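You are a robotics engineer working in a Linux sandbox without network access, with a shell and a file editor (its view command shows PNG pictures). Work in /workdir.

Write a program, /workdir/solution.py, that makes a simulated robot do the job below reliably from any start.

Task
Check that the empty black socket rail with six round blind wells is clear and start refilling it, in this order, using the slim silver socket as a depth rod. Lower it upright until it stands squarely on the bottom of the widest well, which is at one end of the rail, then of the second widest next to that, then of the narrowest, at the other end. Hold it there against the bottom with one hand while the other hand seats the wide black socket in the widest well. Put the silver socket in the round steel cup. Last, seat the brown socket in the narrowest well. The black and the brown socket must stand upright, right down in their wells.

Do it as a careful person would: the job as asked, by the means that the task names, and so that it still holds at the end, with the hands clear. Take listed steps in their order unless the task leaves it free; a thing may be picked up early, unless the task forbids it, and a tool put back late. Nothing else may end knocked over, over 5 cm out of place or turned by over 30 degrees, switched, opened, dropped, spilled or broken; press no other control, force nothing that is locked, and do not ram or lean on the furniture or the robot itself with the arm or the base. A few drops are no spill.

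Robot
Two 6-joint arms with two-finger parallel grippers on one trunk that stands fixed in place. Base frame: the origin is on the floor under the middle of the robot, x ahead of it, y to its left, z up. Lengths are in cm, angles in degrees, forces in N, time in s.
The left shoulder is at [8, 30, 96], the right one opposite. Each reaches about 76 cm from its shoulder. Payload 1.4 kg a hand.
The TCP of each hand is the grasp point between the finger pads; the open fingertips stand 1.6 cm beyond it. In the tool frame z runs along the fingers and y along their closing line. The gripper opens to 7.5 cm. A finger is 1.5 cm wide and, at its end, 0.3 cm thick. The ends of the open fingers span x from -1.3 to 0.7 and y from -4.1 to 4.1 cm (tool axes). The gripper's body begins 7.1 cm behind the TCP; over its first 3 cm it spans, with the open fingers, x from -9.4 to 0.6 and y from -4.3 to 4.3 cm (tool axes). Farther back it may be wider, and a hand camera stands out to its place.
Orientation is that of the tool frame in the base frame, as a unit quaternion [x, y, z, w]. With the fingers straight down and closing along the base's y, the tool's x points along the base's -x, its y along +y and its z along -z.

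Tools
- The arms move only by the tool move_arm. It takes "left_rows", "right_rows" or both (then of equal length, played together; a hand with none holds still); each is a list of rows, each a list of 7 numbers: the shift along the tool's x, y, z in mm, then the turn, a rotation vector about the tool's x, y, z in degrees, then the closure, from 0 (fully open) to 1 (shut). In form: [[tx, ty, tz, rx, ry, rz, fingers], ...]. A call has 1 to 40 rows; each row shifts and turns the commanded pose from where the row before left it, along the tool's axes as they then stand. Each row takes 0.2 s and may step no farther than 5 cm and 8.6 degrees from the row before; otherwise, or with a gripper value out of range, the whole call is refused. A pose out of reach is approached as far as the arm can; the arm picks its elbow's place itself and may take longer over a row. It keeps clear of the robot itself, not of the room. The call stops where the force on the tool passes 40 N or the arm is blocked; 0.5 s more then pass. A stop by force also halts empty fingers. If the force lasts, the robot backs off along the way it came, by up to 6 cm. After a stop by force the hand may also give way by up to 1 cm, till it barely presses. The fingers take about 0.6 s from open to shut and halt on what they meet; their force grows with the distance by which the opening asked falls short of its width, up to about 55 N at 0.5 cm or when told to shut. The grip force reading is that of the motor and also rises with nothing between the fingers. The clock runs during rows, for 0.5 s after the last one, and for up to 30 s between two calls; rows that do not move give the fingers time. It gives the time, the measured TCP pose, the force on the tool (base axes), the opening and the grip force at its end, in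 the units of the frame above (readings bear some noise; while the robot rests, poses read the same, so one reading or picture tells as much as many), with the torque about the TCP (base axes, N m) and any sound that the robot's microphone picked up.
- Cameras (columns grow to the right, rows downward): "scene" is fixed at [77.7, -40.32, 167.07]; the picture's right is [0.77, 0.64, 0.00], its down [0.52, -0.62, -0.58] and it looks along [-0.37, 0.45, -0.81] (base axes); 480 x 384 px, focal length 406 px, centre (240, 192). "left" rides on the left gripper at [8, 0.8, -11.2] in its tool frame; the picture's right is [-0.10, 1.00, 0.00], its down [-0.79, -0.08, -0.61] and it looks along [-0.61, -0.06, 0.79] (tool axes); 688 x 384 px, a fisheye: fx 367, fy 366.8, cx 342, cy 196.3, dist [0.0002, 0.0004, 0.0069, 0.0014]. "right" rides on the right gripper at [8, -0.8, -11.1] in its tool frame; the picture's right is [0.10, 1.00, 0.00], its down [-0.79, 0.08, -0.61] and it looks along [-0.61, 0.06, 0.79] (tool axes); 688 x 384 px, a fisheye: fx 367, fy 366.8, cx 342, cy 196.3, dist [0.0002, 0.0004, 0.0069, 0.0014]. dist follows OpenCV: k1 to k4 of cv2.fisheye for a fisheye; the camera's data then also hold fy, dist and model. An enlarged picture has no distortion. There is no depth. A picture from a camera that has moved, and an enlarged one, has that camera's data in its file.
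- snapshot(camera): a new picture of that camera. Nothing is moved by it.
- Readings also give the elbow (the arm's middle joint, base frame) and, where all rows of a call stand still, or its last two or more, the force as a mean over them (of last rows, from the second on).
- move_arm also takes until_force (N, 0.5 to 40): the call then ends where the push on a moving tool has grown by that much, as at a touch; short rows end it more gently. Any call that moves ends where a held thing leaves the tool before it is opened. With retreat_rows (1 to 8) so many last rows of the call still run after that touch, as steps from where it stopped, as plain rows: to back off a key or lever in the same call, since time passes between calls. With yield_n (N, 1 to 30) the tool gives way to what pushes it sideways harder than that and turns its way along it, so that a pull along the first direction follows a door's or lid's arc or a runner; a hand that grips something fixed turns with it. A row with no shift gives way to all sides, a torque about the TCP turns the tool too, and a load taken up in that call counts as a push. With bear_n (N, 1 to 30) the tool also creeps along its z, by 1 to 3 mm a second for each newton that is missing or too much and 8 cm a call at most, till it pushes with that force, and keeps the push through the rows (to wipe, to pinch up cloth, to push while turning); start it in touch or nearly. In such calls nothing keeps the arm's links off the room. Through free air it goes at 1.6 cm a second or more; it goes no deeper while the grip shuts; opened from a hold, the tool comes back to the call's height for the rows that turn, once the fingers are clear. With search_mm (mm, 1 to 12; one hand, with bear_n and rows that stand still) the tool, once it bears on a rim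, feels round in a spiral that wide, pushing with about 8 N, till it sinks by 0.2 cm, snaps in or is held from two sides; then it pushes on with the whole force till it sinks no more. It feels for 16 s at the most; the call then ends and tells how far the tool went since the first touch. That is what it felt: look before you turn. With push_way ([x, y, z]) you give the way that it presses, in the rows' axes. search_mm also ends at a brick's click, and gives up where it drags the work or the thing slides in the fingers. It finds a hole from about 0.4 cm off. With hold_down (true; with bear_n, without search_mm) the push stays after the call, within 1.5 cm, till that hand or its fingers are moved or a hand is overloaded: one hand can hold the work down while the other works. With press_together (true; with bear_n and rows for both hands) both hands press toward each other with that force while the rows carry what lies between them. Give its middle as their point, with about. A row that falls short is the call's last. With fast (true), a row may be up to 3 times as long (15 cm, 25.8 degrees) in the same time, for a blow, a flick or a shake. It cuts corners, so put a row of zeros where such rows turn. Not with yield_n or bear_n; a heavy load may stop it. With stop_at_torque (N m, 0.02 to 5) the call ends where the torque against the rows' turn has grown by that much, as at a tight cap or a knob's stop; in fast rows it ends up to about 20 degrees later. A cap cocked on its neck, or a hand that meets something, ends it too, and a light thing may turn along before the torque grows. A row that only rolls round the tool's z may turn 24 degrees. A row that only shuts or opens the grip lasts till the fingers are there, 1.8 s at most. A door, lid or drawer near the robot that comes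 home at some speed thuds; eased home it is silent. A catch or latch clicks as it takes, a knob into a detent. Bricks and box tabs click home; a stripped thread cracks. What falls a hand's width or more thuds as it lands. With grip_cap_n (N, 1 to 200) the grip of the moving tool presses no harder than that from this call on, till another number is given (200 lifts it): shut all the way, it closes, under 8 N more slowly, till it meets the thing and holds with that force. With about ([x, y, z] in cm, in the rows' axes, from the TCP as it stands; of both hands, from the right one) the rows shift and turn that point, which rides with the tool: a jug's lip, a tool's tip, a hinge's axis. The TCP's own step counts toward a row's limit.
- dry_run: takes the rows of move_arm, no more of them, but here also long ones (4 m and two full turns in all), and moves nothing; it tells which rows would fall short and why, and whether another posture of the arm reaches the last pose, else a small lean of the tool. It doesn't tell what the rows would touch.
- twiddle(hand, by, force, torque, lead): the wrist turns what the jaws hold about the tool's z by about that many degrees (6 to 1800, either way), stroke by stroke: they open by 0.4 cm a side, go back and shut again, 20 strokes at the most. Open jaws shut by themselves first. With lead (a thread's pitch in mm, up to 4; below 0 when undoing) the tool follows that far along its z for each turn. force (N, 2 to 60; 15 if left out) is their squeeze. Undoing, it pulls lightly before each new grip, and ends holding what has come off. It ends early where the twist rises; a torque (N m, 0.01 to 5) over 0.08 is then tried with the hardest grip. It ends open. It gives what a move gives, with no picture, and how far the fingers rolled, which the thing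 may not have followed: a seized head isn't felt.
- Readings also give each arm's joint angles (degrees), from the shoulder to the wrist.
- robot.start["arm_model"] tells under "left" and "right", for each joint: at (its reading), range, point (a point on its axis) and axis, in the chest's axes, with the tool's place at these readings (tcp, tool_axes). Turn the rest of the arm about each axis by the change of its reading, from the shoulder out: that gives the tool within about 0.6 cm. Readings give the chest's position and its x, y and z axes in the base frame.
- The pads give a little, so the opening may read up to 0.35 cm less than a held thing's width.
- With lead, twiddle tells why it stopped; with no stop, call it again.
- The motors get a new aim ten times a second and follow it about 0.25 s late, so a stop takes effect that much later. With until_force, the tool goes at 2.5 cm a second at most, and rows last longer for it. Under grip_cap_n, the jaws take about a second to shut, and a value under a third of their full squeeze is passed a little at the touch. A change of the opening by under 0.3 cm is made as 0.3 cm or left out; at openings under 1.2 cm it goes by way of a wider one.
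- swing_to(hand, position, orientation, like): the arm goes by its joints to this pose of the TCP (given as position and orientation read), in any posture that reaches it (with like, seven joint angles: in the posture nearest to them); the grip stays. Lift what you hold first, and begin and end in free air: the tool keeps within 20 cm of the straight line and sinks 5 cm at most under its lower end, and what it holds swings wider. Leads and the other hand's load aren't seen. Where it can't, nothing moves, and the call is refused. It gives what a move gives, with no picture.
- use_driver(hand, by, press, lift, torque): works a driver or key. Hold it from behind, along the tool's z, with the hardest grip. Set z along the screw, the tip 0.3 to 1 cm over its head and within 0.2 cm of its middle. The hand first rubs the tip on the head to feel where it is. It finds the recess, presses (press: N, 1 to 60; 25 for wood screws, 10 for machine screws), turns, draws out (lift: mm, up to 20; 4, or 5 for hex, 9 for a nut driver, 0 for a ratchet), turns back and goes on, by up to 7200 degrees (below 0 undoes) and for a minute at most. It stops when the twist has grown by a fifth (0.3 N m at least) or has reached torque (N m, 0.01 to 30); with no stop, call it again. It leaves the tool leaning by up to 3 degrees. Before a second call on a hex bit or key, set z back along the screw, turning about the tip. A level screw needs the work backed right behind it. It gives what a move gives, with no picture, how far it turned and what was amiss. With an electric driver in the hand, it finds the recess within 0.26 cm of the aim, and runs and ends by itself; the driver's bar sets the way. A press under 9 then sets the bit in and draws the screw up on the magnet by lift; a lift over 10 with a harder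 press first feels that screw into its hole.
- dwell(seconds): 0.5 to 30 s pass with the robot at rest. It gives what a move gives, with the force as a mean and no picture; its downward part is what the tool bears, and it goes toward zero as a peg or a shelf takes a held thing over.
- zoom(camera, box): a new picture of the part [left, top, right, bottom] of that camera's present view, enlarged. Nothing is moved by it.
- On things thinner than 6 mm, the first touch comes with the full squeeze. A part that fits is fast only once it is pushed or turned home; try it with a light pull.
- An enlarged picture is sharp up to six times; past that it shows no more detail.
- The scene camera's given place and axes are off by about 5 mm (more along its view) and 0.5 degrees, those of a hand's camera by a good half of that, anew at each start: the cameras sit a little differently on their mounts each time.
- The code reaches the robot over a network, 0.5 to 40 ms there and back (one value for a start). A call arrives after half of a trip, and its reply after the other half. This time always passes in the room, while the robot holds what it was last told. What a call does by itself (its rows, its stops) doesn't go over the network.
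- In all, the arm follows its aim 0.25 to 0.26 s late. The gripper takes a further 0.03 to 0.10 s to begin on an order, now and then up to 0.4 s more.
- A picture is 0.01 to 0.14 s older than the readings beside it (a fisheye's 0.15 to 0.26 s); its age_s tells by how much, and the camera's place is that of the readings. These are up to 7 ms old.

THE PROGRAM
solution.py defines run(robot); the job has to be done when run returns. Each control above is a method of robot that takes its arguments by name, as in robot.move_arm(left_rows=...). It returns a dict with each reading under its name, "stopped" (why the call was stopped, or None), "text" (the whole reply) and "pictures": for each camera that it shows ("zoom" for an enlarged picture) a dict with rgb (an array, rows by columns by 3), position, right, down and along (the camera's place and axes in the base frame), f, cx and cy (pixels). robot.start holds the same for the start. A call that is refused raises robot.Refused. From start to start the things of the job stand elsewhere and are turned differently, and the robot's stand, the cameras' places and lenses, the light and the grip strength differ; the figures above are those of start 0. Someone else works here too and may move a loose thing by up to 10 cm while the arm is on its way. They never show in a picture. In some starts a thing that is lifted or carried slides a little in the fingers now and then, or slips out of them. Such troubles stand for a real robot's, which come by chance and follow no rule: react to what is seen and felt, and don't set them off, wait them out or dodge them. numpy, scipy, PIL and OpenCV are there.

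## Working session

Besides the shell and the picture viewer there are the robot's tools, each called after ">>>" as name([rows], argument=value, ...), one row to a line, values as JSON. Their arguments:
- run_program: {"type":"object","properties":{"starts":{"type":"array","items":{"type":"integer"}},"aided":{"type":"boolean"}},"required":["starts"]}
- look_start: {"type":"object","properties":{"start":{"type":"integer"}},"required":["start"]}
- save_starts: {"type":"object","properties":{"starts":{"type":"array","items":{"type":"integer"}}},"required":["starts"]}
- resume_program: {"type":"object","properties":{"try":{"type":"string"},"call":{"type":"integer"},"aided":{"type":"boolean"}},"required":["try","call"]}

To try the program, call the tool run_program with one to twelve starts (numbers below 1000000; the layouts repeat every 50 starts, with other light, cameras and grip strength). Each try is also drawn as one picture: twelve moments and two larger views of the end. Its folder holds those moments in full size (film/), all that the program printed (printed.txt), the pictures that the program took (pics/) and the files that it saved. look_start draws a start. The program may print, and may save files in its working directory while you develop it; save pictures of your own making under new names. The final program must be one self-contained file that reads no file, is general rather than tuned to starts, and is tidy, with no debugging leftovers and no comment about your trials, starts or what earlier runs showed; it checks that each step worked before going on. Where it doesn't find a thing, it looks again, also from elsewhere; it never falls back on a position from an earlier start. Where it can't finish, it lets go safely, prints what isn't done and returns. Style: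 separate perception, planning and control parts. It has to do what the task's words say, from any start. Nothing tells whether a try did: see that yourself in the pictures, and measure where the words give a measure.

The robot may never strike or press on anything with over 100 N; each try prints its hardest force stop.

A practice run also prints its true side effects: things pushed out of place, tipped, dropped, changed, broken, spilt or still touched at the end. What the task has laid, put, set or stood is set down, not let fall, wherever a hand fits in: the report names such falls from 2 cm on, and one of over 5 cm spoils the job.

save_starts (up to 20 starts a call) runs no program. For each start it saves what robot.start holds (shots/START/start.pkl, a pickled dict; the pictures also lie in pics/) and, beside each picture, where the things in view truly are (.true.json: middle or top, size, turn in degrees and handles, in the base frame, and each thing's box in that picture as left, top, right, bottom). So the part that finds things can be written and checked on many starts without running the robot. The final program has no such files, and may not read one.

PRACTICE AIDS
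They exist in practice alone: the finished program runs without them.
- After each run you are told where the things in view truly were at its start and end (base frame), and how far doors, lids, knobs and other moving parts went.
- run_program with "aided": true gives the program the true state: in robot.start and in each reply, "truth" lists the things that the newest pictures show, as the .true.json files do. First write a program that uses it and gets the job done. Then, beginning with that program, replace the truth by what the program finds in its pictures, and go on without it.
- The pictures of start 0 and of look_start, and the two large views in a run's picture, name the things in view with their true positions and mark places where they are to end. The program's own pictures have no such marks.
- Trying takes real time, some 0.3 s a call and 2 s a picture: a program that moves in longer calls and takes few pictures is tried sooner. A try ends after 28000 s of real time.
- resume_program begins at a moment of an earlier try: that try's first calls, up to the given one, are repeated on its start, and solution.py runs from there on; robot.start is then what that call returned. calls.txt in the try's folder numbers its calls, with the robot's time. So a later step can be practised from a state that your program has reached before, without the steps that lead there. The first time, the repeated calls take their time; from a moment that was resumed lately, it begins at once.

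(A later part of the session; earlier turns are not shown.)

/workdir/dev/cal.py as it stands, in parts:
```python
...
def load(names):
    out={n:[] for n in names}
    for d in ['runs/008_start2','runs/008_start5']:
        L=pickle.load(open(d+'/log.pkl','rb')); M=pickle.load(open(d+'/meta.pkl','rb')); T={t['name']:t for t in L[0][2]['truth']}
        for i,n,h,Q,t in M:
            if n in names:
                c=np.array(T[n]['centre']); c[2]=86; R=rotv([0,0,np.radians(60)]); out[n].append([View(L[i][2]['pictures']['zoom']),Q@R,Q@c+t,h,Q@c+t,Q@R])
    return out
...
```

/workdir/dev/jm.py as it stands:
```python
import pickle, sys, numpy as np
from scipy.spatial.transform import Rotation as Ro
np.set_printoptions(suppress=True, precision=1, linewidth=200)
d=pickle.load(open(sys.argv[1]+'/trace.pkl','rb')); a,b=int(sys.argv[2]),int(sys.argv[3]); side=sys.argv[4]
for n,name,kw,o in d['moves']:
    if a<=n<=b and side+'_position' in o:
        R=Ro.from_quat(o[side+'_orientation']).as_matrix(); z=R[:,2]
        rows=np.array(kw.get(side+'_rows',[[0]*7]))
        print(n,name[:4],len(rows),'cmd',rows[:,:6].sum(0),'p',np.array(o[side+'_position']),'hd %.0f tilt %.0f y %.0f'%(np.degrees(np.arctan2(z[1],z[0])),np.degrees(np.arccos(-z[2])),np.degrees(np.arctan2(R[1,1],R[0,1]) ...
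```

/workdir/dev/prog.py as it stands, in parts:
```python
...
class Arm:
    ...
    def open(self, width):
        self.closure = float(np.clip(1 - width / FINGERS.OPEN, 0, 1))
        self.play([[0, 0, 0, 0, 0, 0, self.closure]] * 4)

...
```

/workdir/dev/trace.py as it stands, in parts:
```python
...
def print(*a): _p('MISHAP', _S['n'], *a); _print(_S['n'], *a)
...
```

```bash
cd /workdir; python3 dev/jm.py runs/032_start223 60 68 left | cut -c1-200; echo; python3 dev/jm.py runs/032_start228 56 64 left | cut -c1-200;  python3 dev/jm.py runs/032_start228 76 80 left | cut -c1-200; python3 - <<'E'
import pickle
d=pickle.load(open('/workdir/runs/032_start223/trace.pkl','rb'))
print([m for m in d['moves'] if m[0]==66][0][3].keys())
E
echo; grep -v -E "^  plan|find (socket|steel)" runs/032_start218/trace.txt | awk '$1>=140 && $1<=170' | cut -c1-180; python3 dev/jm.py runs/032_start218 150 167 left | cut -c1-200
```

```text
63 move 19 cmd [ 188.1  195.1 -173.7  -26.9  -13.1  -27.8] p [ 29.8  28.6 105.9] hd 8 tilt 29 y 89 J [  8.  -21.    0.  105.2  67.5  97.8   4.1] F [ 0.  -1.1  1.7] 
64 move 4 cmd [17.2  5.4 16.4  1.5  1.3 -1.8] p [ 29.   29.4 103.8] hd 6 tilt 27 y 90 J [  4.2 -22.9   0.  110.8  65.1  94.6   2.8] F [ 1.4 -1.5  2.2] 
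65 move 30 cmd [-180.9    3.3  220.8   68.1  -12.6   85.8] p [50.5  4.2 95.8] hd -101 tilt 46 y -15 J [ 20.4  52.8   0.   37.4  80.1  45.3 -82.4] F [-12.2   2.4  -5.2] 
66 move 4 cmd [-18.3 -11.9  -4.8   3.8   2.5   0.9] p [50.4  4.  95.8] hd -101 tilt 46 y -16 J [ 20.7  52.9   0.   37.3  80.2  45.3 -82.8] F [-6.6  0.1 -4.2] 
67 move 4 cmd [-16.5 -11.3  -7.5   3.4   2.5   0.7] p [50.4  3.8 95.9] hd -101 tilt 46 y -16 J [ 21.   52.9   0.   37.   80.2  45.4 -82.8] F [-16.4   3.1  -8.1] 
68 dwel 1 cmd [0 0 0 0 0 0] p [50.6  3.7 96.3] hd -100 tilt 46 y -16 J [ 21.   52.9   0.   36.3  80.1  45.4 -82.8] F [-7.8 -0.3 -5.7] 

60 move 24 cmd [ 248.3  295.1 -161.1   -2.    12.3  -47.1] p [ 29.7  30.4 101.7] hd -2 tilt 22 y 90 J [ -1.7 -17.9   0.  111.3  64.5  88.6  -1.7] F [ 0.1 -0.8 -1.7] 
61 move 25 cmd [ -52.8 -436.7   91.2   -6.4  -25.    -9.2] p [ 42.7 -11.7  98.3] hd 8 tilt 47 y 100 J [ 57.1  61.6   0.   16.3  78.1 131.5  59. ] F [-2.4  3.3  0.8] 
62 move 4 cmd [15.4 -6.1 16.2 -1.3 -0.5  1.2] p [ 42.6 -11.8  93.5] hd 13 tilt 46 y 100 J [ 57.6  67.    0.   16.   78.2 132.8  59.5] F [ 3.1 -2.  -2.2] 
63 move 4 cmd [-20.3  -3.7 -15.2   2.1  -1.3  -2.3] p [ 43.1 -12.5  98.3] hd 7 tilt 49 y 101 J [ 57.6  62.3   0.   15.7  75.9 132.9  59.5] F [-2.4  2.9  1. ] 
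64 dwel 1 cmd [0 0 0 0 0 0] p [ 43.  -12.4  98. ] hd 8 tilt 49 y 101 J [ 57.6  62.9   0.   15.1  76.7 132.9  59.5] F [-1.4  2.2  1. ] 
76 move 3 cmd [ -3.3   0.9 -16.4   0.9   0.3  -1.1] p [ 29.2  30.3 102.5] hd -1 tilt 23 y 90 J [ -1.2 -19.6   0.  110.8  65.5  89.   -1.4] F [-2.7 -0.7 -2.4] 
77 move 25 cmd [ -48.8 -438.4   95.5   -6.5  -24.7   -9.2] p [ 42.2 -11.3  96.8] hd 11 tilt 47 y 100 J [ 57.7  62.8   0.   16.9  79.6 132.7  59.3] F [ 2.2 -2.4  0.7] 
78 move 3 cmd [  1.3 -12.2   6.    1.   -1.8  -1.1] p [ 42.8 -12.7  97.6] hd 8 tilt 49 y 100 J [ 58.3  62.8   0.   16.5  75.8 134.1  59.7] F [-2.8  2.8  0.6] 
79 move 3 cmd [ 9.8  3.3  8.8 -1.3  0.9  1.9] p [ 42.5 -12.2  94.1] hd 13 tilt 48 y 100 J [ 58.3  65.7   0.   18.   76.6 134.2  59.4] F [ 3.9 -6.  -0.8] 
80 move 3 cmd [ 1.2 11.5 -7.6  0.   0.   0. ] p [ 42.  -11.5  96.7] hd 10 tilt 49 y 100 J [ 58.4  53.4   0.   36.4  67.1 134.2  59.5] F [-5.7 13.2 -3.6] 
dict_keys(['stopped', 'time', 'left_position', 'left_orientation', 'left_ft_force', 'left_torque', 'left_grip_width', 'left_grasp_force', 'left_joint angles', 'left_elbow', 'left hand out of reach, approached as far as the arm can', 'right_position', 'right_orientation', 'right_ft_force', 'right_torque', 'right_grip_width', 'right_grasp_force', 'right_joint angles', 'right_elbow', "left joints allow a turn about the tool's z of", 'chest position', 'chest axes'])

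  141 sight l silver sc 0.83 sh 1.00 ppc  95 tipz 87.14 d [ 0.14  0.03 -0.05] [ 0.  -0.   0.1] err [-0.04  0.1   0.13] [2.8 0.8 2.3] 
  144 sight l silver sc 0.82 sh 1.00 ppc  96 tipz 87.09 d [0.05 0.02 0.01] [-0.   0.   0.1] err [0.01 0.12 0.14] [2.9 0.9 2.2] 
  148 grip  l silver sc 0.84/0.85 mer 0.63/0.64 sh 0.76 w 1.38 foot [2.96 0.07 3.44] d [ 0.07 -0.11 -0.01] 1.0 lean 88.9 true 89 est-true [0.14 0.05 0.21]
149 END pick left t=236.9 silver socket [44.8  4.4 88.5] 89 rel [-2.79 13.63  0.  ] silver [-2.79 13.63  0.  ] 89 
  154 grip  l silver sc 0.88/0.88 mer 0.63/0.66 sh 0.76 w 1.38 foot [2.97 0.02 3.41] d [ 0.01 -0.05 -0.02] 0.7 lean 0.4 true 4 est-true [ 0.35 -0.28  1.58]
  166 sink l 12 calls load [-1.1   0.79 -2.26] miss [-0.27  0.26 -1.48] 1.6
166 END stand left t=263.6 silver socket [44.2  2.1 88.5] 2 rel [-5.08 13.    0.  ] silver [-5.08 13.    0.  ] 2 EXC
150 move 5 cmd [ 18.2   0.3 -29.9   0.    0.    0. ] p [45.4  5.4 93.5] hd -115 tilt 32 y 160 J [16.5 48.1  0.  57.9 79.2 58.4 85.9] F [ 3.5 -0.7 -1. ] 
151 move 4 cmd [18.2  3.6 -7.9 -0.4  0.1 -0.4] p [44.8  4.5 94.9] hd -116 tilt 32 y 160 J [17.7 47.4  0.  56.1 81.6 58.4 87.2] F [ 1.   0.3 -2.1] 
152 move 40 cmd [ 17.1  -4.1  29.1  35.1 -32.8 148.4] p [43.2  2.5 92.9] hd -77 tilt 56 y 15 J [ 25.   18.7   0.  107.6  11.7  49.2 -31.8] F [ 3.3 -1.4 -0.2] 
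153 move 4 cmd [ 2.6 -0.7  1.9 -2.  -1.2  1.4] p [43.   2.5 92.6] hd -75 tilt 57 y 15 J [ 25.4  17.2   0.  111.7   6.1  49.7 -31.6] F [ 4.3 -0.8 -0.4] 
155 move 3 cmd [ 2.6  1.1  2.4 -0.5  0.1 -0.1] p [43.2  2.4 92.7] hd -75 tilt 58 y 16 J [ 25.4  17.2   0.  111.9   5.   50.  -31.2] F [ 2.7 -0.1 -0.4] 
156 move 3 cmd [ 3.3 -0.2  1.2 -0.3  0.3 -0.2] p [43.2  2.5 92.2] hd -74 tilt 57 y 16 J [ 25.7  17.2   0.  112.7   4.2  50.8 -31.1] F [2.8 0.5 0.2] 
157 move 3 cmd [ 2.9  0.1  1.9 -0.   0.1 -0.2] p [43.1  2.5 92.1] hd -74 tilt 57 y 16 J [ 25.6  17.3   0.  112.9   3.9  50.8 -31.1] F [-1.4  0.3 -1.2] 
158 move 3 cmd [ 2.9  0.3  2.  -0.1  0.1 -0.2] p [43.2  2.5 92.2] hd -74 tilt 57 y 16 J [ 25.7  17.3   0.  113.    3.4  51.1 -30.8] F [0.4 0.7 1.6] 
159 move 3 cmd [ 3.  -0.5  1.6  0.1  0.1 -0.2] p [43.2  2.5 91.9] hd -74 tilt 57 y 16 J [ 25.7  17.5   0.  113.4   3.   51.1 -30.8] F [-1.1  1.4  1.3] 
160 move 3 cmd [ 2.9  0.   1.8  0.1  0.2 -0.1] p [43.3  2.4 91.8] hd -74 tilt 58 y 16 J [ 25.7  17.6   0.  113.6   2.1  51.1 -30.8] F [0.1 0.9 2.9] 
161 move 3 cmd [ 3.4 -0.8  1.   0.2  0.3 -0.3] p [43.3  2.4 91.8] hd -74 tilt 58 y 16 J [ 25.7  17.7   0.  113.7   1.9  51.1 -30.8] F [-1.9  1.3  3.3] 
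162 move 3 cmd [ 3.5 -0.9  0.8  0.2  0.4 -0.3] p [43.3  2.4 91.8] hd -74 tilt 58 y 16 J [ 25.7  17.7   0.  113.7   1.8  51.1 -30.8] F [-0.7  1.4  4.2] 
163 move 3 cmd [ 3.6 -0.9  0.8  0.2  0.3 -0.3] p [43.4  2.3 91.8] hd -74 tilt 58 y 16 J [ 25.6  17.9   0.  113.7   1.4  50.8 -30.8] F [-3.9  2.3  4.9] 
164 move 3 cmd [ 3.7 -1.3  0.5  0.2  0.5 -0.4] p [43.4  2.4 91.7] hd -74 tilt 58 y 16 J [ 25.5  17.9   0.  113.8   1.4  50.7 -30.9] F [-1.6  0.6  5. ] 
165 move 3 cmd [ 3.6 -1.5  0.7  0.2  0.5 -0.4] p [43.4  2.3 91.7] hd -74 tilt 58 y 16 J [ 25.6  18.    0.  113.8   1.1  50.5 -30.9] F [-0.8  1.   5.1] 
166 move 3 cmd [ 3.9 -1.3  0.4  0.2  0.6 -0.4] p [43.4  2.3 91.7] hd -74 tilt 58 y 16 J [ 25.6  18.    0.  113.9   1.   50.5 -30.9] F [-2.5  0.7  7.2] 
167 dwel 1 cmd [0 0 0 0 0 0] p [43.4  2.3 91.7] hd -74 tilt 58 y 16 J [ 25.6  18.    0.  113.9   1.   50.5 -30.9] F [-2.3  1.8  5.8] 
```

```bash
cd /workdir; ls; wc -l src/*.py; cat dev/build.sh; ls runs | tail -20
```

```text
dev
pics
runs
shots
solution.py
src
start0
   31 src/00_head.py
   97 src/10_geometry.py
  173 src/20_shapes.py
  274 src/30_view.py
   59 src/40_camera.py
  293 src/50_plan.py
  137 src/60_arm.py
  361 src/70_hand.py
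  191 src/80_job.py
 1616 total
#!/bin/bash
cd /workdir; cat src/*.py > dev/prog.py
if [ "$1" = final ]; then cp dev/prog.py solution.py; else cat dev/prog.py dev/trace.py $1 > solution.py; fi
python3 -c "import ast;ast.parse(open('solution.py').read())" && wc -l dev/prog.py
030_start180
030_start181
030_start182
030_start183
030_start184
030_start185
031_start120
031_start178
031_start186
031_start187
031_start188
031_start189
031_start200
031_start201
032_start205
032_start211
032_start218
032_start223
032_start228
032_start234
```

```bash
cd /workdir; cat src/00_head.py src/50_plan.py
```

```text
"""Sound three wells of the socket rail with the silver socket, then seat two sockets.

The arms are soft and their readings are a centimetre or two off, so all fine work is done
by eye. Each thing has a model of its edges, which is fitted to enlarged pictures. The scene
camera finds the things; a hand's camera then tells where that hand, and the socket in it,
truly are in relation to them. Touch is felt as a hand that stops following its command.

Lengths are in cm, in the base frame unless another is named.
"""
from collections import namedtuple
from contextlib import suppress
from copy import copy
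from itertools import product

import cv2
import numpy as np
from scipy.ndimage import gaussian_filter1d
from scipy.spatial.transform import Rotation

BENCH = 86.0                              # height of the bench top
WORK_AREA = ((28, 88), (-46, 42))         # the part of it that is searched, in x and y


class Mishap(Exception):
    """A step did not work out; it may be tried again, once the `lost` things have been found."""

    def __init__(self, text, *lost):
        super().__init__(text)
        self.lost = list(lost)


# ======================================================================
# Planning
# ======================================================================

PINCH = np.array([0.1, 0.0, 1.2])       # where a socket's axis crosses the pads (tool frame)
FINGERTIP = np.array([0.6, 0.0, 1.6])   # the lowest corner of a tilted hand
PLAY = 2.4                              # how much wider than a socket the fingers open
ABOVE_ALL = 8.0                         # height over the bench that clears all things of the job
LEAST_SLACK = 0.2                       # of an arm's reach that a pose must leave
LANE = 24.0                             # beyond this |y| tall things may stand in a wrist's way

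Berth = namedtuple("Berth", "foot lean drop cost")   # a place to bring a socket to


class World:
    """Where the things stand. A socket in a hand has no place."""

    def __init__(self):
        self.places = {}
        self.seated = {}                  # socket: its well
        self.clutter = np.empty((0, 3))   # tops of unknown things
        self.front = np.inf               # the least x at which there is known to be bench

    def put(self, shape, pose):
        self.places[shape] = pose
        for socket, well in list(self.seated.items()):
            self.seat(socket, well)

    def seat(self, socket, well):
        self.seated[socket] = well
        self.places[socket] = Pose(self.bottom(well))

    def take(self, socket):
        self.seated.pop(socket, None)
        return self.places.pop(socket)

    def bottom(self, well):
        return self.places[RAIL] @ RAIL.bottom(well)

    def in_cup(self, shape):
        return (shape in self.places and shape is not CUP
                and self.places[shape].gap(self.places[CUP])[0] < CUP.RADIUS - 1)

    def hidden_below(self, shape):
        """The height up to which the walls of a well, or of the cup, may hide a thing."""
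        if shape in self.seated:
            return BENCH + RAIL.RIM
        return BENCH + CUP.RIM - 0.5 if self.in_cup(shape) else -np.inf

    def wells_round(self, socket):
        """The wells close to a socket's place that are wide enough for it, nearest first."""
        if socket not in self.places:
            return []
        gaps = {well: np.linalg.norm(self.bottom(well) - self.places[socket].p)
                for well, (_, radius) in enumerate(RAIL.WELLS) if radius > socket.radius}
        return sorted((well for well in gaps if gaps[well] < 2.8), key=gaps.get)

    def tops(self, without):
        return np.vstack([np.empty((0, 3))] + [pose @ shape.tops for shape, pose in self.places.items()
                                               if shape not in without])


class Reach:
    """How far an arm reaches, worked out from the places of its joints."""

    def __init__(self, start, side):
        model = start["arm_model"][side]
        chest = Pose(start["chest position"], np.transpose(start["chest axes"]))
        base, shoulder, _, elbow, knuckle, _, roll = np.array(model["point"])
        tool = Pose(model["tcp"], np.transpose(model["tool_axes"]))
        wrist = roll + tool.axis * ((model["point"][5] - roll) @ tool.axis)
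        self.base = chest @ (base * LEVEL + shoulder * UP)
        self.offset = np.linalg.norm((shoulder - base) * LEVEL)
        self.upper, self.fore, self.link = np.linalg.norm(
            [elbow - shoulder, knuckle - elbow, wrist - knuckle], axis=1)
        self.wrist = tool.inverse() @ wrist
        self.most_bend = (degrees_between(knuckle - elbow, tool.axis)
                          + model["range"][4][1] - model["at"][4])
        self.most_roll = model["range"][6][1]

    def outward(self, point):
        return unit((point - self.base) * LEVEL)

    def bearing(self, point):
        return heading_of(point - self.base)

    def slack(self, pose):
        """About how many cm are to spare at this pose: in the arm's length, the wrist's bend and its roll."""
        wrist = pose @ self.wrist
        plane = np.array([self.outward(wrist), UP])
        along = unit(plane @ pose.axis)
        out, up = plane @ (wrist - self.base) - self.link * along - (self.offset, 0)
        span = np.hypot(out, up)
        cosine = (self.fore ** 2 + span ** 2 - self.upper ** 2) / (2 * self.fore * span)
        bend = np.arctan2(up, out) - np.arccos(np.clip(cosine, -1, 1)) - np.arctan2(*along[::-1])
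        roll = 90 - heading_of(np.cross(UP, plane[0]) @ pose.R)
        return (self.upper + self.fore - span, (self.most_bend - 5 - np.degrees(bend)) / 4,
                (self.most_roll - 5 - abs((roll + 180) % 360 - 180)) / 4)

    def pull_in(self, pose, spare):
        """The shift towards the shoulder that leaves the arm `spare` cm of its length."""
        return -max(0, spare - self.slack(pose)[0]) * self.outward(pose.p)


def tool_axes(heading, tilt):
    """Fingers tilted from straight down towards `heading`, closing along a level line."""
    return yaw(heading) @ turn([0, -np.radians(tilt), 0]) @ np.diag([-1.0, 1.0, -1.0])


def pinching(point, R):
    """The tool pose with axes `R` that has `point` between its pads, or as nearly as the bench allows."""
    pose = Pose(point - R @ PINCH, R)
    lowest = (pose @ [FINGERTIP, FINGERTIP - (1.6, 0, 0)])[:, 2].min()
    return pose.shifted(max(0, BENCH + 0.05 - lowest) * UP)


def standoff(pose, height):
    """The pose raised by `height`; beyond the first few cm it also draws back."""
    return pose.shifted(height * UP + 0.6 * max(0, height - 3.5) * unit(pose.R[:, 0] * LEVEL))


# Balls (x, y, z and radius, in the tool frame) that fill out a hand
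CAMERA_BALLS = grid((5, 8.4), (-0.8, 0.8), (-11.8,), (1.9,))
BODY_BALLS = np.vstack([grid((-2.4, -6.5), (-2, 2), (-9.8,), (3.2,)),
                        grid((-8.4,), (-3, 0, 3), (-6.6,), (1.2,)),
                        grid((-4.4,), (0,), (-15, -21, -27), (5,)), CAMERA_BALLS])


def hand_balls(width):
    z = np.linspace(1.0, -6.0, 11)
    radius = np.interp(z, (-6, 1), (2.4, 0.6))
    fingers = [np.c_[0.6 - radius, side * (width / 2 + 0.25 * radius), z, radius] for side in (-1, 1)]
    slanted_edges = [np.c_[0.7 * z - 1.3, 0 * z + side * width / 2, z, 0 * z + 0.5] for side in (-1, 0, 1)]
    return np.vstack(fingers + slanted_edges + [BODY_BALLS])


def clearance(pose, balls, tops):
    """Least gap between the balls and upright columns that end at `tops`."""
    gaps = (pose @ balls[:, :3])[:, None] - tops
    gaps[..., 2] = np.maximum(gaps[..., 2], 0)
    return np.min(np.linalg.norm(gaps, axis=2) - balls[:, 3:], initial=np.inf)


def cheapest(options):
    return min(options, key=lambda option: option[0])


class Planner:
    """Chooses poses for one hand that it can reach and that keep it clear of things."""

    SLANTS = (0, -12, 12, -25, 25, -40, 40)      # headings tried, from straight outward

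    def __init__(self, reach, world, as_read, other_hand):
        self.reach, self.world, self.as_read = reach, world, as_read
        centres, radii = other_hand @ BODY_BALLS[:, :3], BODY_BALLS[:, 3]
        self.busy = np.vstack([centre + circle(radius, radius, 6) for centre, radius in zip(centres, radii)])

    def obstacles(self, without):
        return np.vstack([self.world.tops(without), self.busy])

    def slack(self, pose):
        """What the arm has to spare as it comes down to this pose."""
        return min(self.reach.slack(self.as_read(pose.shifted(3 * UP))))

    def cost(self, pose, width, tops):
        slack = self.slack(pose)
        if slack < LEAST_SLACK:
            return np.inf
        lowest = np.min((pose @ BODY_BALLS[:, :3])[:, 2] - BODY_BALLS[:, 3])
        gap = min(clearance(pose, hand_balls(width), tops), lowest - BENCH - 0.5)
        if gap < 0:
            return np.inf
        unsure = clearance(pose, CAMERA_BALLS, self.world.clutter)
        astray = abs((pose @ self.reach.wrist)[1]) - max(LANE, abs(pose.p[1]) + 2)
        return (0.3 * max(0, 3.2 - slack) ** 2 + 1.5 * max(0, 1.3 - gap) ** 2
                + 0.4 * np.clip(1 - unsure, 0, 2) ** 2 + 0.5 * max(0, astray) ** 2)

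    def holding(self, grip, berth, slant):
        """The tool pose that holds a socket, gripped at `grip`, in a berth."""
        R = tool_axes(self.reach.bearing(berth.foot) + slant, 30)
        lean = np.radians(berth.lean)
        axis = np.cos(lean) * UP - np.sin(lean) * self.reach.outward(berth.foot)
        R = turn_onto(R @ grip.axis, axis) @ R
        return Pose(berth.foot - R @ grip.p, R)

    def delivery(self, socket, grip, berths):
        """Cost, berth and slant of the best way to bring a gripped socket to one of `berths`."""
        tops = self.obstacles(without=(socket, RAIL))
        best = (np.inf, None, 0)
        for berth, slant in product(berths, self.SLANTS):
            cost = berth.cost + 0.01 * abs(slant)
            if cost < best[0]:
                cost += self.cost(self.holding(grip, berth, slant), 2 * socket.radius + 1, tops)
                best = cheapest([best, (cost, berth, slant)])
        return best

    def toll(self, socket, grip, errands):
        """Cost of bringing a gripped socket to one berth of each list in `errands`."""
        return sum(self.delivery(socket, grip, berths)[0] for berths in errands)

    def grasp(self, socket, place, errands):
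        """Cost and tool pose of the best grasp of a socket by its top that also serves `errands`."""
        tops = self.obstacles(without=(socket,))
        sides = [(0.01 * abs(slant), yaw(self.reach.bearing(place.p) + slant)) for slant in self.SLANTS]
        if place.lying:
            sides = [(0, yaw(heading_of(place.axis)) @ ON_ITS_SIDE)]
            tops = np.vstack([tops, self.world.clutter])      # the hand's body comes low
        best = (np.inf, None)
        for shallow, tilt in product((0, 0.5, 1), range(15, 64, 3)):
            R = tool_axes(0, tilt)
            point = place @ ((socket.height - socket.bite + shallow + (R @ (PINCH - FINGERTIP))[2]) * UP)
            options = [(cost, pinching(point, side @ R)) for cost, side in sides]
            cost, pose = cheapest((cost + self.cost(pose, 2 * socket.radius + PLAY, tops), pose)
                                  for cost, pose in options)
            cost += 0.03 * abs(tilt - 24) + 8 * shallow ** 3
            if cost < best[0]:
                best = cheapest([best, (cost + self.toll(socket, pose.inverse() @ place, errands), pose)])
        return best

    def shunt(self, socket, place):
        """Tool poses that take a lying socket and lay it where it can be stood up, or nearer to that.

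        The wrist can stand it up only if it lies close by and across the arm.
        """
        tops, middle = self.obstacles(without=(socket,)), place @ (socket.height / 2 * UP)
        close_by, moves = self.reach.base + 44 * self.reach.outward(middle * (1, 0.4, 1)), []
        for berth in self.on_bench(socket, close_by)[:16]:
            for across in (-105, -90, -55, 55, 90, 105):
                swing = self.reach.bearing(berth.foot) + across - heading_of(place.axis)
                move = Pose().turned(yaw(swing), middle).shifted((berth.foot - middle) * LEVEL)
                moves.append((berth.cost + 2 * min(8, self.grasp(socket, move @ place, [])[0]), move))
        options = [(np.inf, None)]
        for angle, tilt in product(range(0, 360, 90), range(0, 60, 10)):
            pick = pinching(middle, tool_axes(heading_of(place.axis) + angle, tilt))
            width = socket.span(pick.inverse() @ place) + PLAY
            first = self.cost(pick, width, tops)
            options += [(first + cost + self.cost(move @ pick, width, tops), (pick, move @ pick))
                        for cost, move in moves if first < np.inf and move.gap(Pose())[1] < 130]
        return cheapest(options)[1]

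    def headway(self, socket, grip, pose, sag=0.0):
        """The height over the bench at which a socket's foot can be carried past this pose."""
        balls = np.vstack([np.r_[grip @ (socket.radius * UP), socket.radius], hand_balls(2 * socket.radius)])
        centres, foot, tops = pose @ balls[:, :3], pose @ grip.p, self.world.tops(without=(socket,))
        near = np.linalg.norm((centres[:, None] - tops) * LEVEL, axis=2) < balls[:, 3:] + 1.8
        known = (tops[:, 2] - (centres[:, 2:] - balls[:, 3:] - foot[2]))[near]
        unknown = self.world.clutter[np.linalg.norm((self.world.clutter - foot) * LEVEL, axis=1) < 1.2, 2]
        return min(ABOVE_ALL, np.max(np.r_[known + sag, unknown] - BENCH, initial=0.9) + 2.1)

    def ramp(self, socket, grip, start, goal):
        """The least heights of the foot at the two ends of a straight way from `start` to `goal`.

        The hand may sag on the way, unless the arm stretches.
        """
        shares = np.linspace(0, 1, 20)
        sag = 0.0 if (goal.p - start.p) @ self.reach.outward(start.p) > 2 else 0.8
        needs = np.array([self.headway(socket, grip, start.towards(goal, share), sag) for share in shares])
        last = max(needs[10:].max(), (goal @ grip.p)[2] - BENCH)
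        return np.max((needs - shares * last)[:10] / (1 - shares[:10])), last

    def lookout(self, spot, slant):
        """A pose from which the camera has the bench round `spot` in view, if there is room for it."""
        heading = self.reach.bearing(spot) + slant
        pose = Pose(spot * LEVEL + yaw(heading) @ (-10, 0, BENCH + 15), tool_axes(heading, 22))
        pose = pose.shifted(self.reach.pull_in(pose, 4))
        return pose if self.cost(pose, FINGERS.OPEN, self.busy) < 2 else None

    def in_well(self, well, lean=0):
        return [Berth(self.world.bottom(well), lean, 0, 0)]

    def on_bench(self, socket, near, leans=(0,)):
        """Free spots on the bench round `near`."""
        def gap(spot, tops):
            return np.linalg.norm((tops - spot) * LEVEL, axis=1).min(initial=99)

        tops, steps, berths = self.world.tops(without=(socket,)), np.arange(-9, 10, 3), []
        for spot in near * LEVEL + grid(steps, steps, (BENCH,)):
            inland = spot[0] - self.world.front
            if inland > 0 and gap(spot, tops) > socket.radius + 1.5:
                cost = (0.1 * np.linalg.norm((spot - near) * LEVEL) + 0.2 * max(0, 3 - inland)
                        + 0.3 * max(0, 6 - gap(spot, tops)) + max(0, 3 - gap(spot, self.world.clutter)))
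                berths += [Berth(spot, lean, 0, cost + 0.1 * abs(lean)) for lean in leans]
        return sorted(berths, key=lambda berth: berth.cost)

    def in_cup(self):
        """Upright on the cup's floor if that can be reached, else nearer, leaning or higher."""
        middle = self.world.places[CUP].p + CUP.FLOOR * UP
        berths = [Berth(middle - near * self.reach.outward(middle) + drop * UP, lean, drop,
                        0.15 * near + 0.06 * lean + (drop > 0) + drop ** 2)
                  for near, lean, drop in product((0, 1, 2, 2.8), (0, 10, 20, 30), (0, 0.7, 1.4, 2.2, 3))]
        return sorted(berths, key=lambda berth: berth.cost)
```

```bash
cd /workdir; cat src/60_arm.py
```

```text
# ======================================================================
# Control: moving an arm
# ======================================================================

class Arm:
    """Steers one arm by its readings, corrected by what its camera has seen."""

    CORRECTIONS = 5    # the most moves that are spent on one goal
    STEP = 0.35        # by how much the command sinks at a time when feeling for a touch
    SPLAY, NOD = 0.55, 1.2        # cm outward and degrees upward that a hand gives, per cm pressed
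    UNSEEN = spread(1.3, 3.0)     # how far the readings may be off

    def __init__(self, robot, side):
        self.robot, self.side = robot, side
        self.reach = Reach(robot.start, side)
        self.other = None                # the other arm
        self.read(robot.start)
        self.axes = self.reading.R       # the commanded orientation, along which rows count
        self.closure = 0.0
        self.tip = PINCH                 # the point that is steered (tool frame)
        self.load = np.zeros(6)          # shift and turn of the command since the hand touched
        self.error = Pose()              # of the readings: a shift in base axes, a turn in the tool's
        self.cov = self.UNSEEN

    def read(self, reply):
        self.reading = Pose(reply[self.side + "_position"],
                            Rotation.from_quat(reply[self.side + "_orientation"]).as_matrix())
        self.width = reply[self.side + "_grip_width"]

    @property
    def pose(self):
        return Pose(self.reading.p + self.error.p, self.reading.R @ self.error.R)

    def as_read(self, pose):
        """What the readings say when the hand is truly at `pose`."""
        return Pose(pose.p - self.error.p, pose.R @ self.error.R.T)

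    def may_be_at(self, pose):
        distance, angle = self.reading.gap(pose)
        return distance < 6 and angle < 14

    def correct(self, pose, cov):
        self.error, self.cov = Pose(pose.p - self.reading.p, self.reading.R.T @ pose.R), cov

    def mistrust(self):
        self.error, self.cov = Pose().towards(self.error, 0.6), self.UNSEEN

    def play(self, rows):
        before = self.reading
        reply = self.robot.move_arm(**{self.side + "_rows": rows})
        self.read(reply)
        distance, angle = before.gap(self.reading)
        self.cov = self.cov + spread(min(1.2, 0.04 + 0.04 * distance + 0.02 * angle),
                                     min(2.5, 0.15 + 0.07 * distance + 0.05 * angle))
        if Pose(R=self.axes).gap(Pose(R=self.reading.R))[1] > 8:
            self.axes = self.reading.R
        if reply["stopped"]:
            for arm in (self, self.other):       # both are now commanded to where they are read
                arm.read(reply)
                arm.axes, arm.load = arm.reading.R, np.zeros(6)
            raise Mishap(f"the {self.side} arm stopped: {reply['stopped']}")

    def push(self, shift, swing=np.zeros(3)):
        """Shift the command's tip, and turn the command about it."""
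        start = Pose(R=self.axes)
        end = start.turned(turn(swing), start @ self.tip).shifted(shift)
        distance, angle = start.gap(end)
        stride = 1.2 if self.closure == 1 else 2.0      # gently with something in hand
        count = int(min(38, max(distance, angle / 2) / stride + 1))
        poses = [start.towards(end, np.sin(a) ** 2) for a in np.linspace(0, np.pi / 2, count + 1)]
        steps = [a.inverse() @ b for a, b in zip(poses, poses[1:])] + [Pose()] * 2
        self.axes = end.R
        self.play([np.r_[10 * step.p, np.degrees(turn_vector(step.R)), self.closure].tolist()
                   for step in steps])

    def miss(self, goal):
        """Shift of the tip and turn that are still wanting to reach `goal`."""
        aim = self.as_read(goal)
        return aim @ self.tip - self.reading @ self.tip, turn_vector(aim.R @ self.reading.R.T)

    def settle(self, goal, across=0.4, height=0.5, degrees=2.5, spare=0.0):
        """Go to `goal` and keep correcting until the hand is that near; tells whether it is.

        The goal is drawn in to leave `spare` cm of the arm's length; a stretched arm steers badly.
        """
        self.ease()
        goal = goal.shifted(self.reach.pull_in(self.as_read(goal), spare))
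        for attempt in range(self.CORRECTIONS + 1):
            shift, swing = self.miss(goal)
            distance, askew = np.linalg.norm(shift), np.degrees(np.linalg.norm(swing)) > degrees
            if np.hypot(*shift[:2]) < across and abs(shift[2]) < height and not askew:
                return True
            if attempt > 2 and distance > 2:
                raise Mishap(f"the {self.side} hand can't get where it should")
            if attempt < self.CORRECTIONS:
                far = distance > 1.2
                rise = 1 if far else 0.7 if abs(shift[2]) > height / 2 else 0
                self.push(shift * (LEVEL * (1 if far else 0.85) + UP * rise),
                          swing * (1 if far or askew else 0.3))
        return False

    def sink(self, goal, press, touch=0.0, lowest=-1.5):
        """Go down the plumb line of `goal` until the hand bears on something or is `lowest` above it.

        It bears once the command has gone `press` cm on without it; that must be more while
        the hand is well above the height `touch` at which it should. Returns its height over `goal`.
        """
        outward = self.reach.outward(goal.p)
        brace = np.r_[-self.SPLAY * outward, np.radians(self.NOD) * np.cross(UP, outward)]
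        shift, swing = self.miss(goal)
        while -shift[2] > lowest and -self.load[2] < press + 1.3 * (-shift[2] > touch + 0.45):
            step = np.r_[0.8 * shift * LEVEL - self.STEP * UP, 0.5 * swing]
            if self.load[2] and -shift[2] < 1.0:
                step = step * (0.4, 0.4, 1, 0.6, 0.6, 0.6) + self.STEP * brace
            self.push(step[:3], step[3:])
            before, (shift, swing) = shift[2], self.miss(goal)
            step[2] += max(0, shift[2] - before)
            self.load = self.load + step if step[2] < -0.55 * self.STEP else np.zeros(6)
        return -shift[2]

    def ease(self):
        """Take the push off what the hand bears on."""
        load, self.load = self.load, np.zeros(6)
        if load.any():
            self.push(-load[:3], -load[3:])

    def rise(self, height):
        self.settle(self.pose.shifted(height * UP))

    def open(self, width):
        self.closure = float(np.clip(1 - width / FINGERS.OPEN, 0, 1))
        self.play([[0, 0, 0, 0, 0, 0, self.closure]] * 4)

    def wait(self, seconds):
        self.read(self.robot.dwell(seconds=seconds))
```

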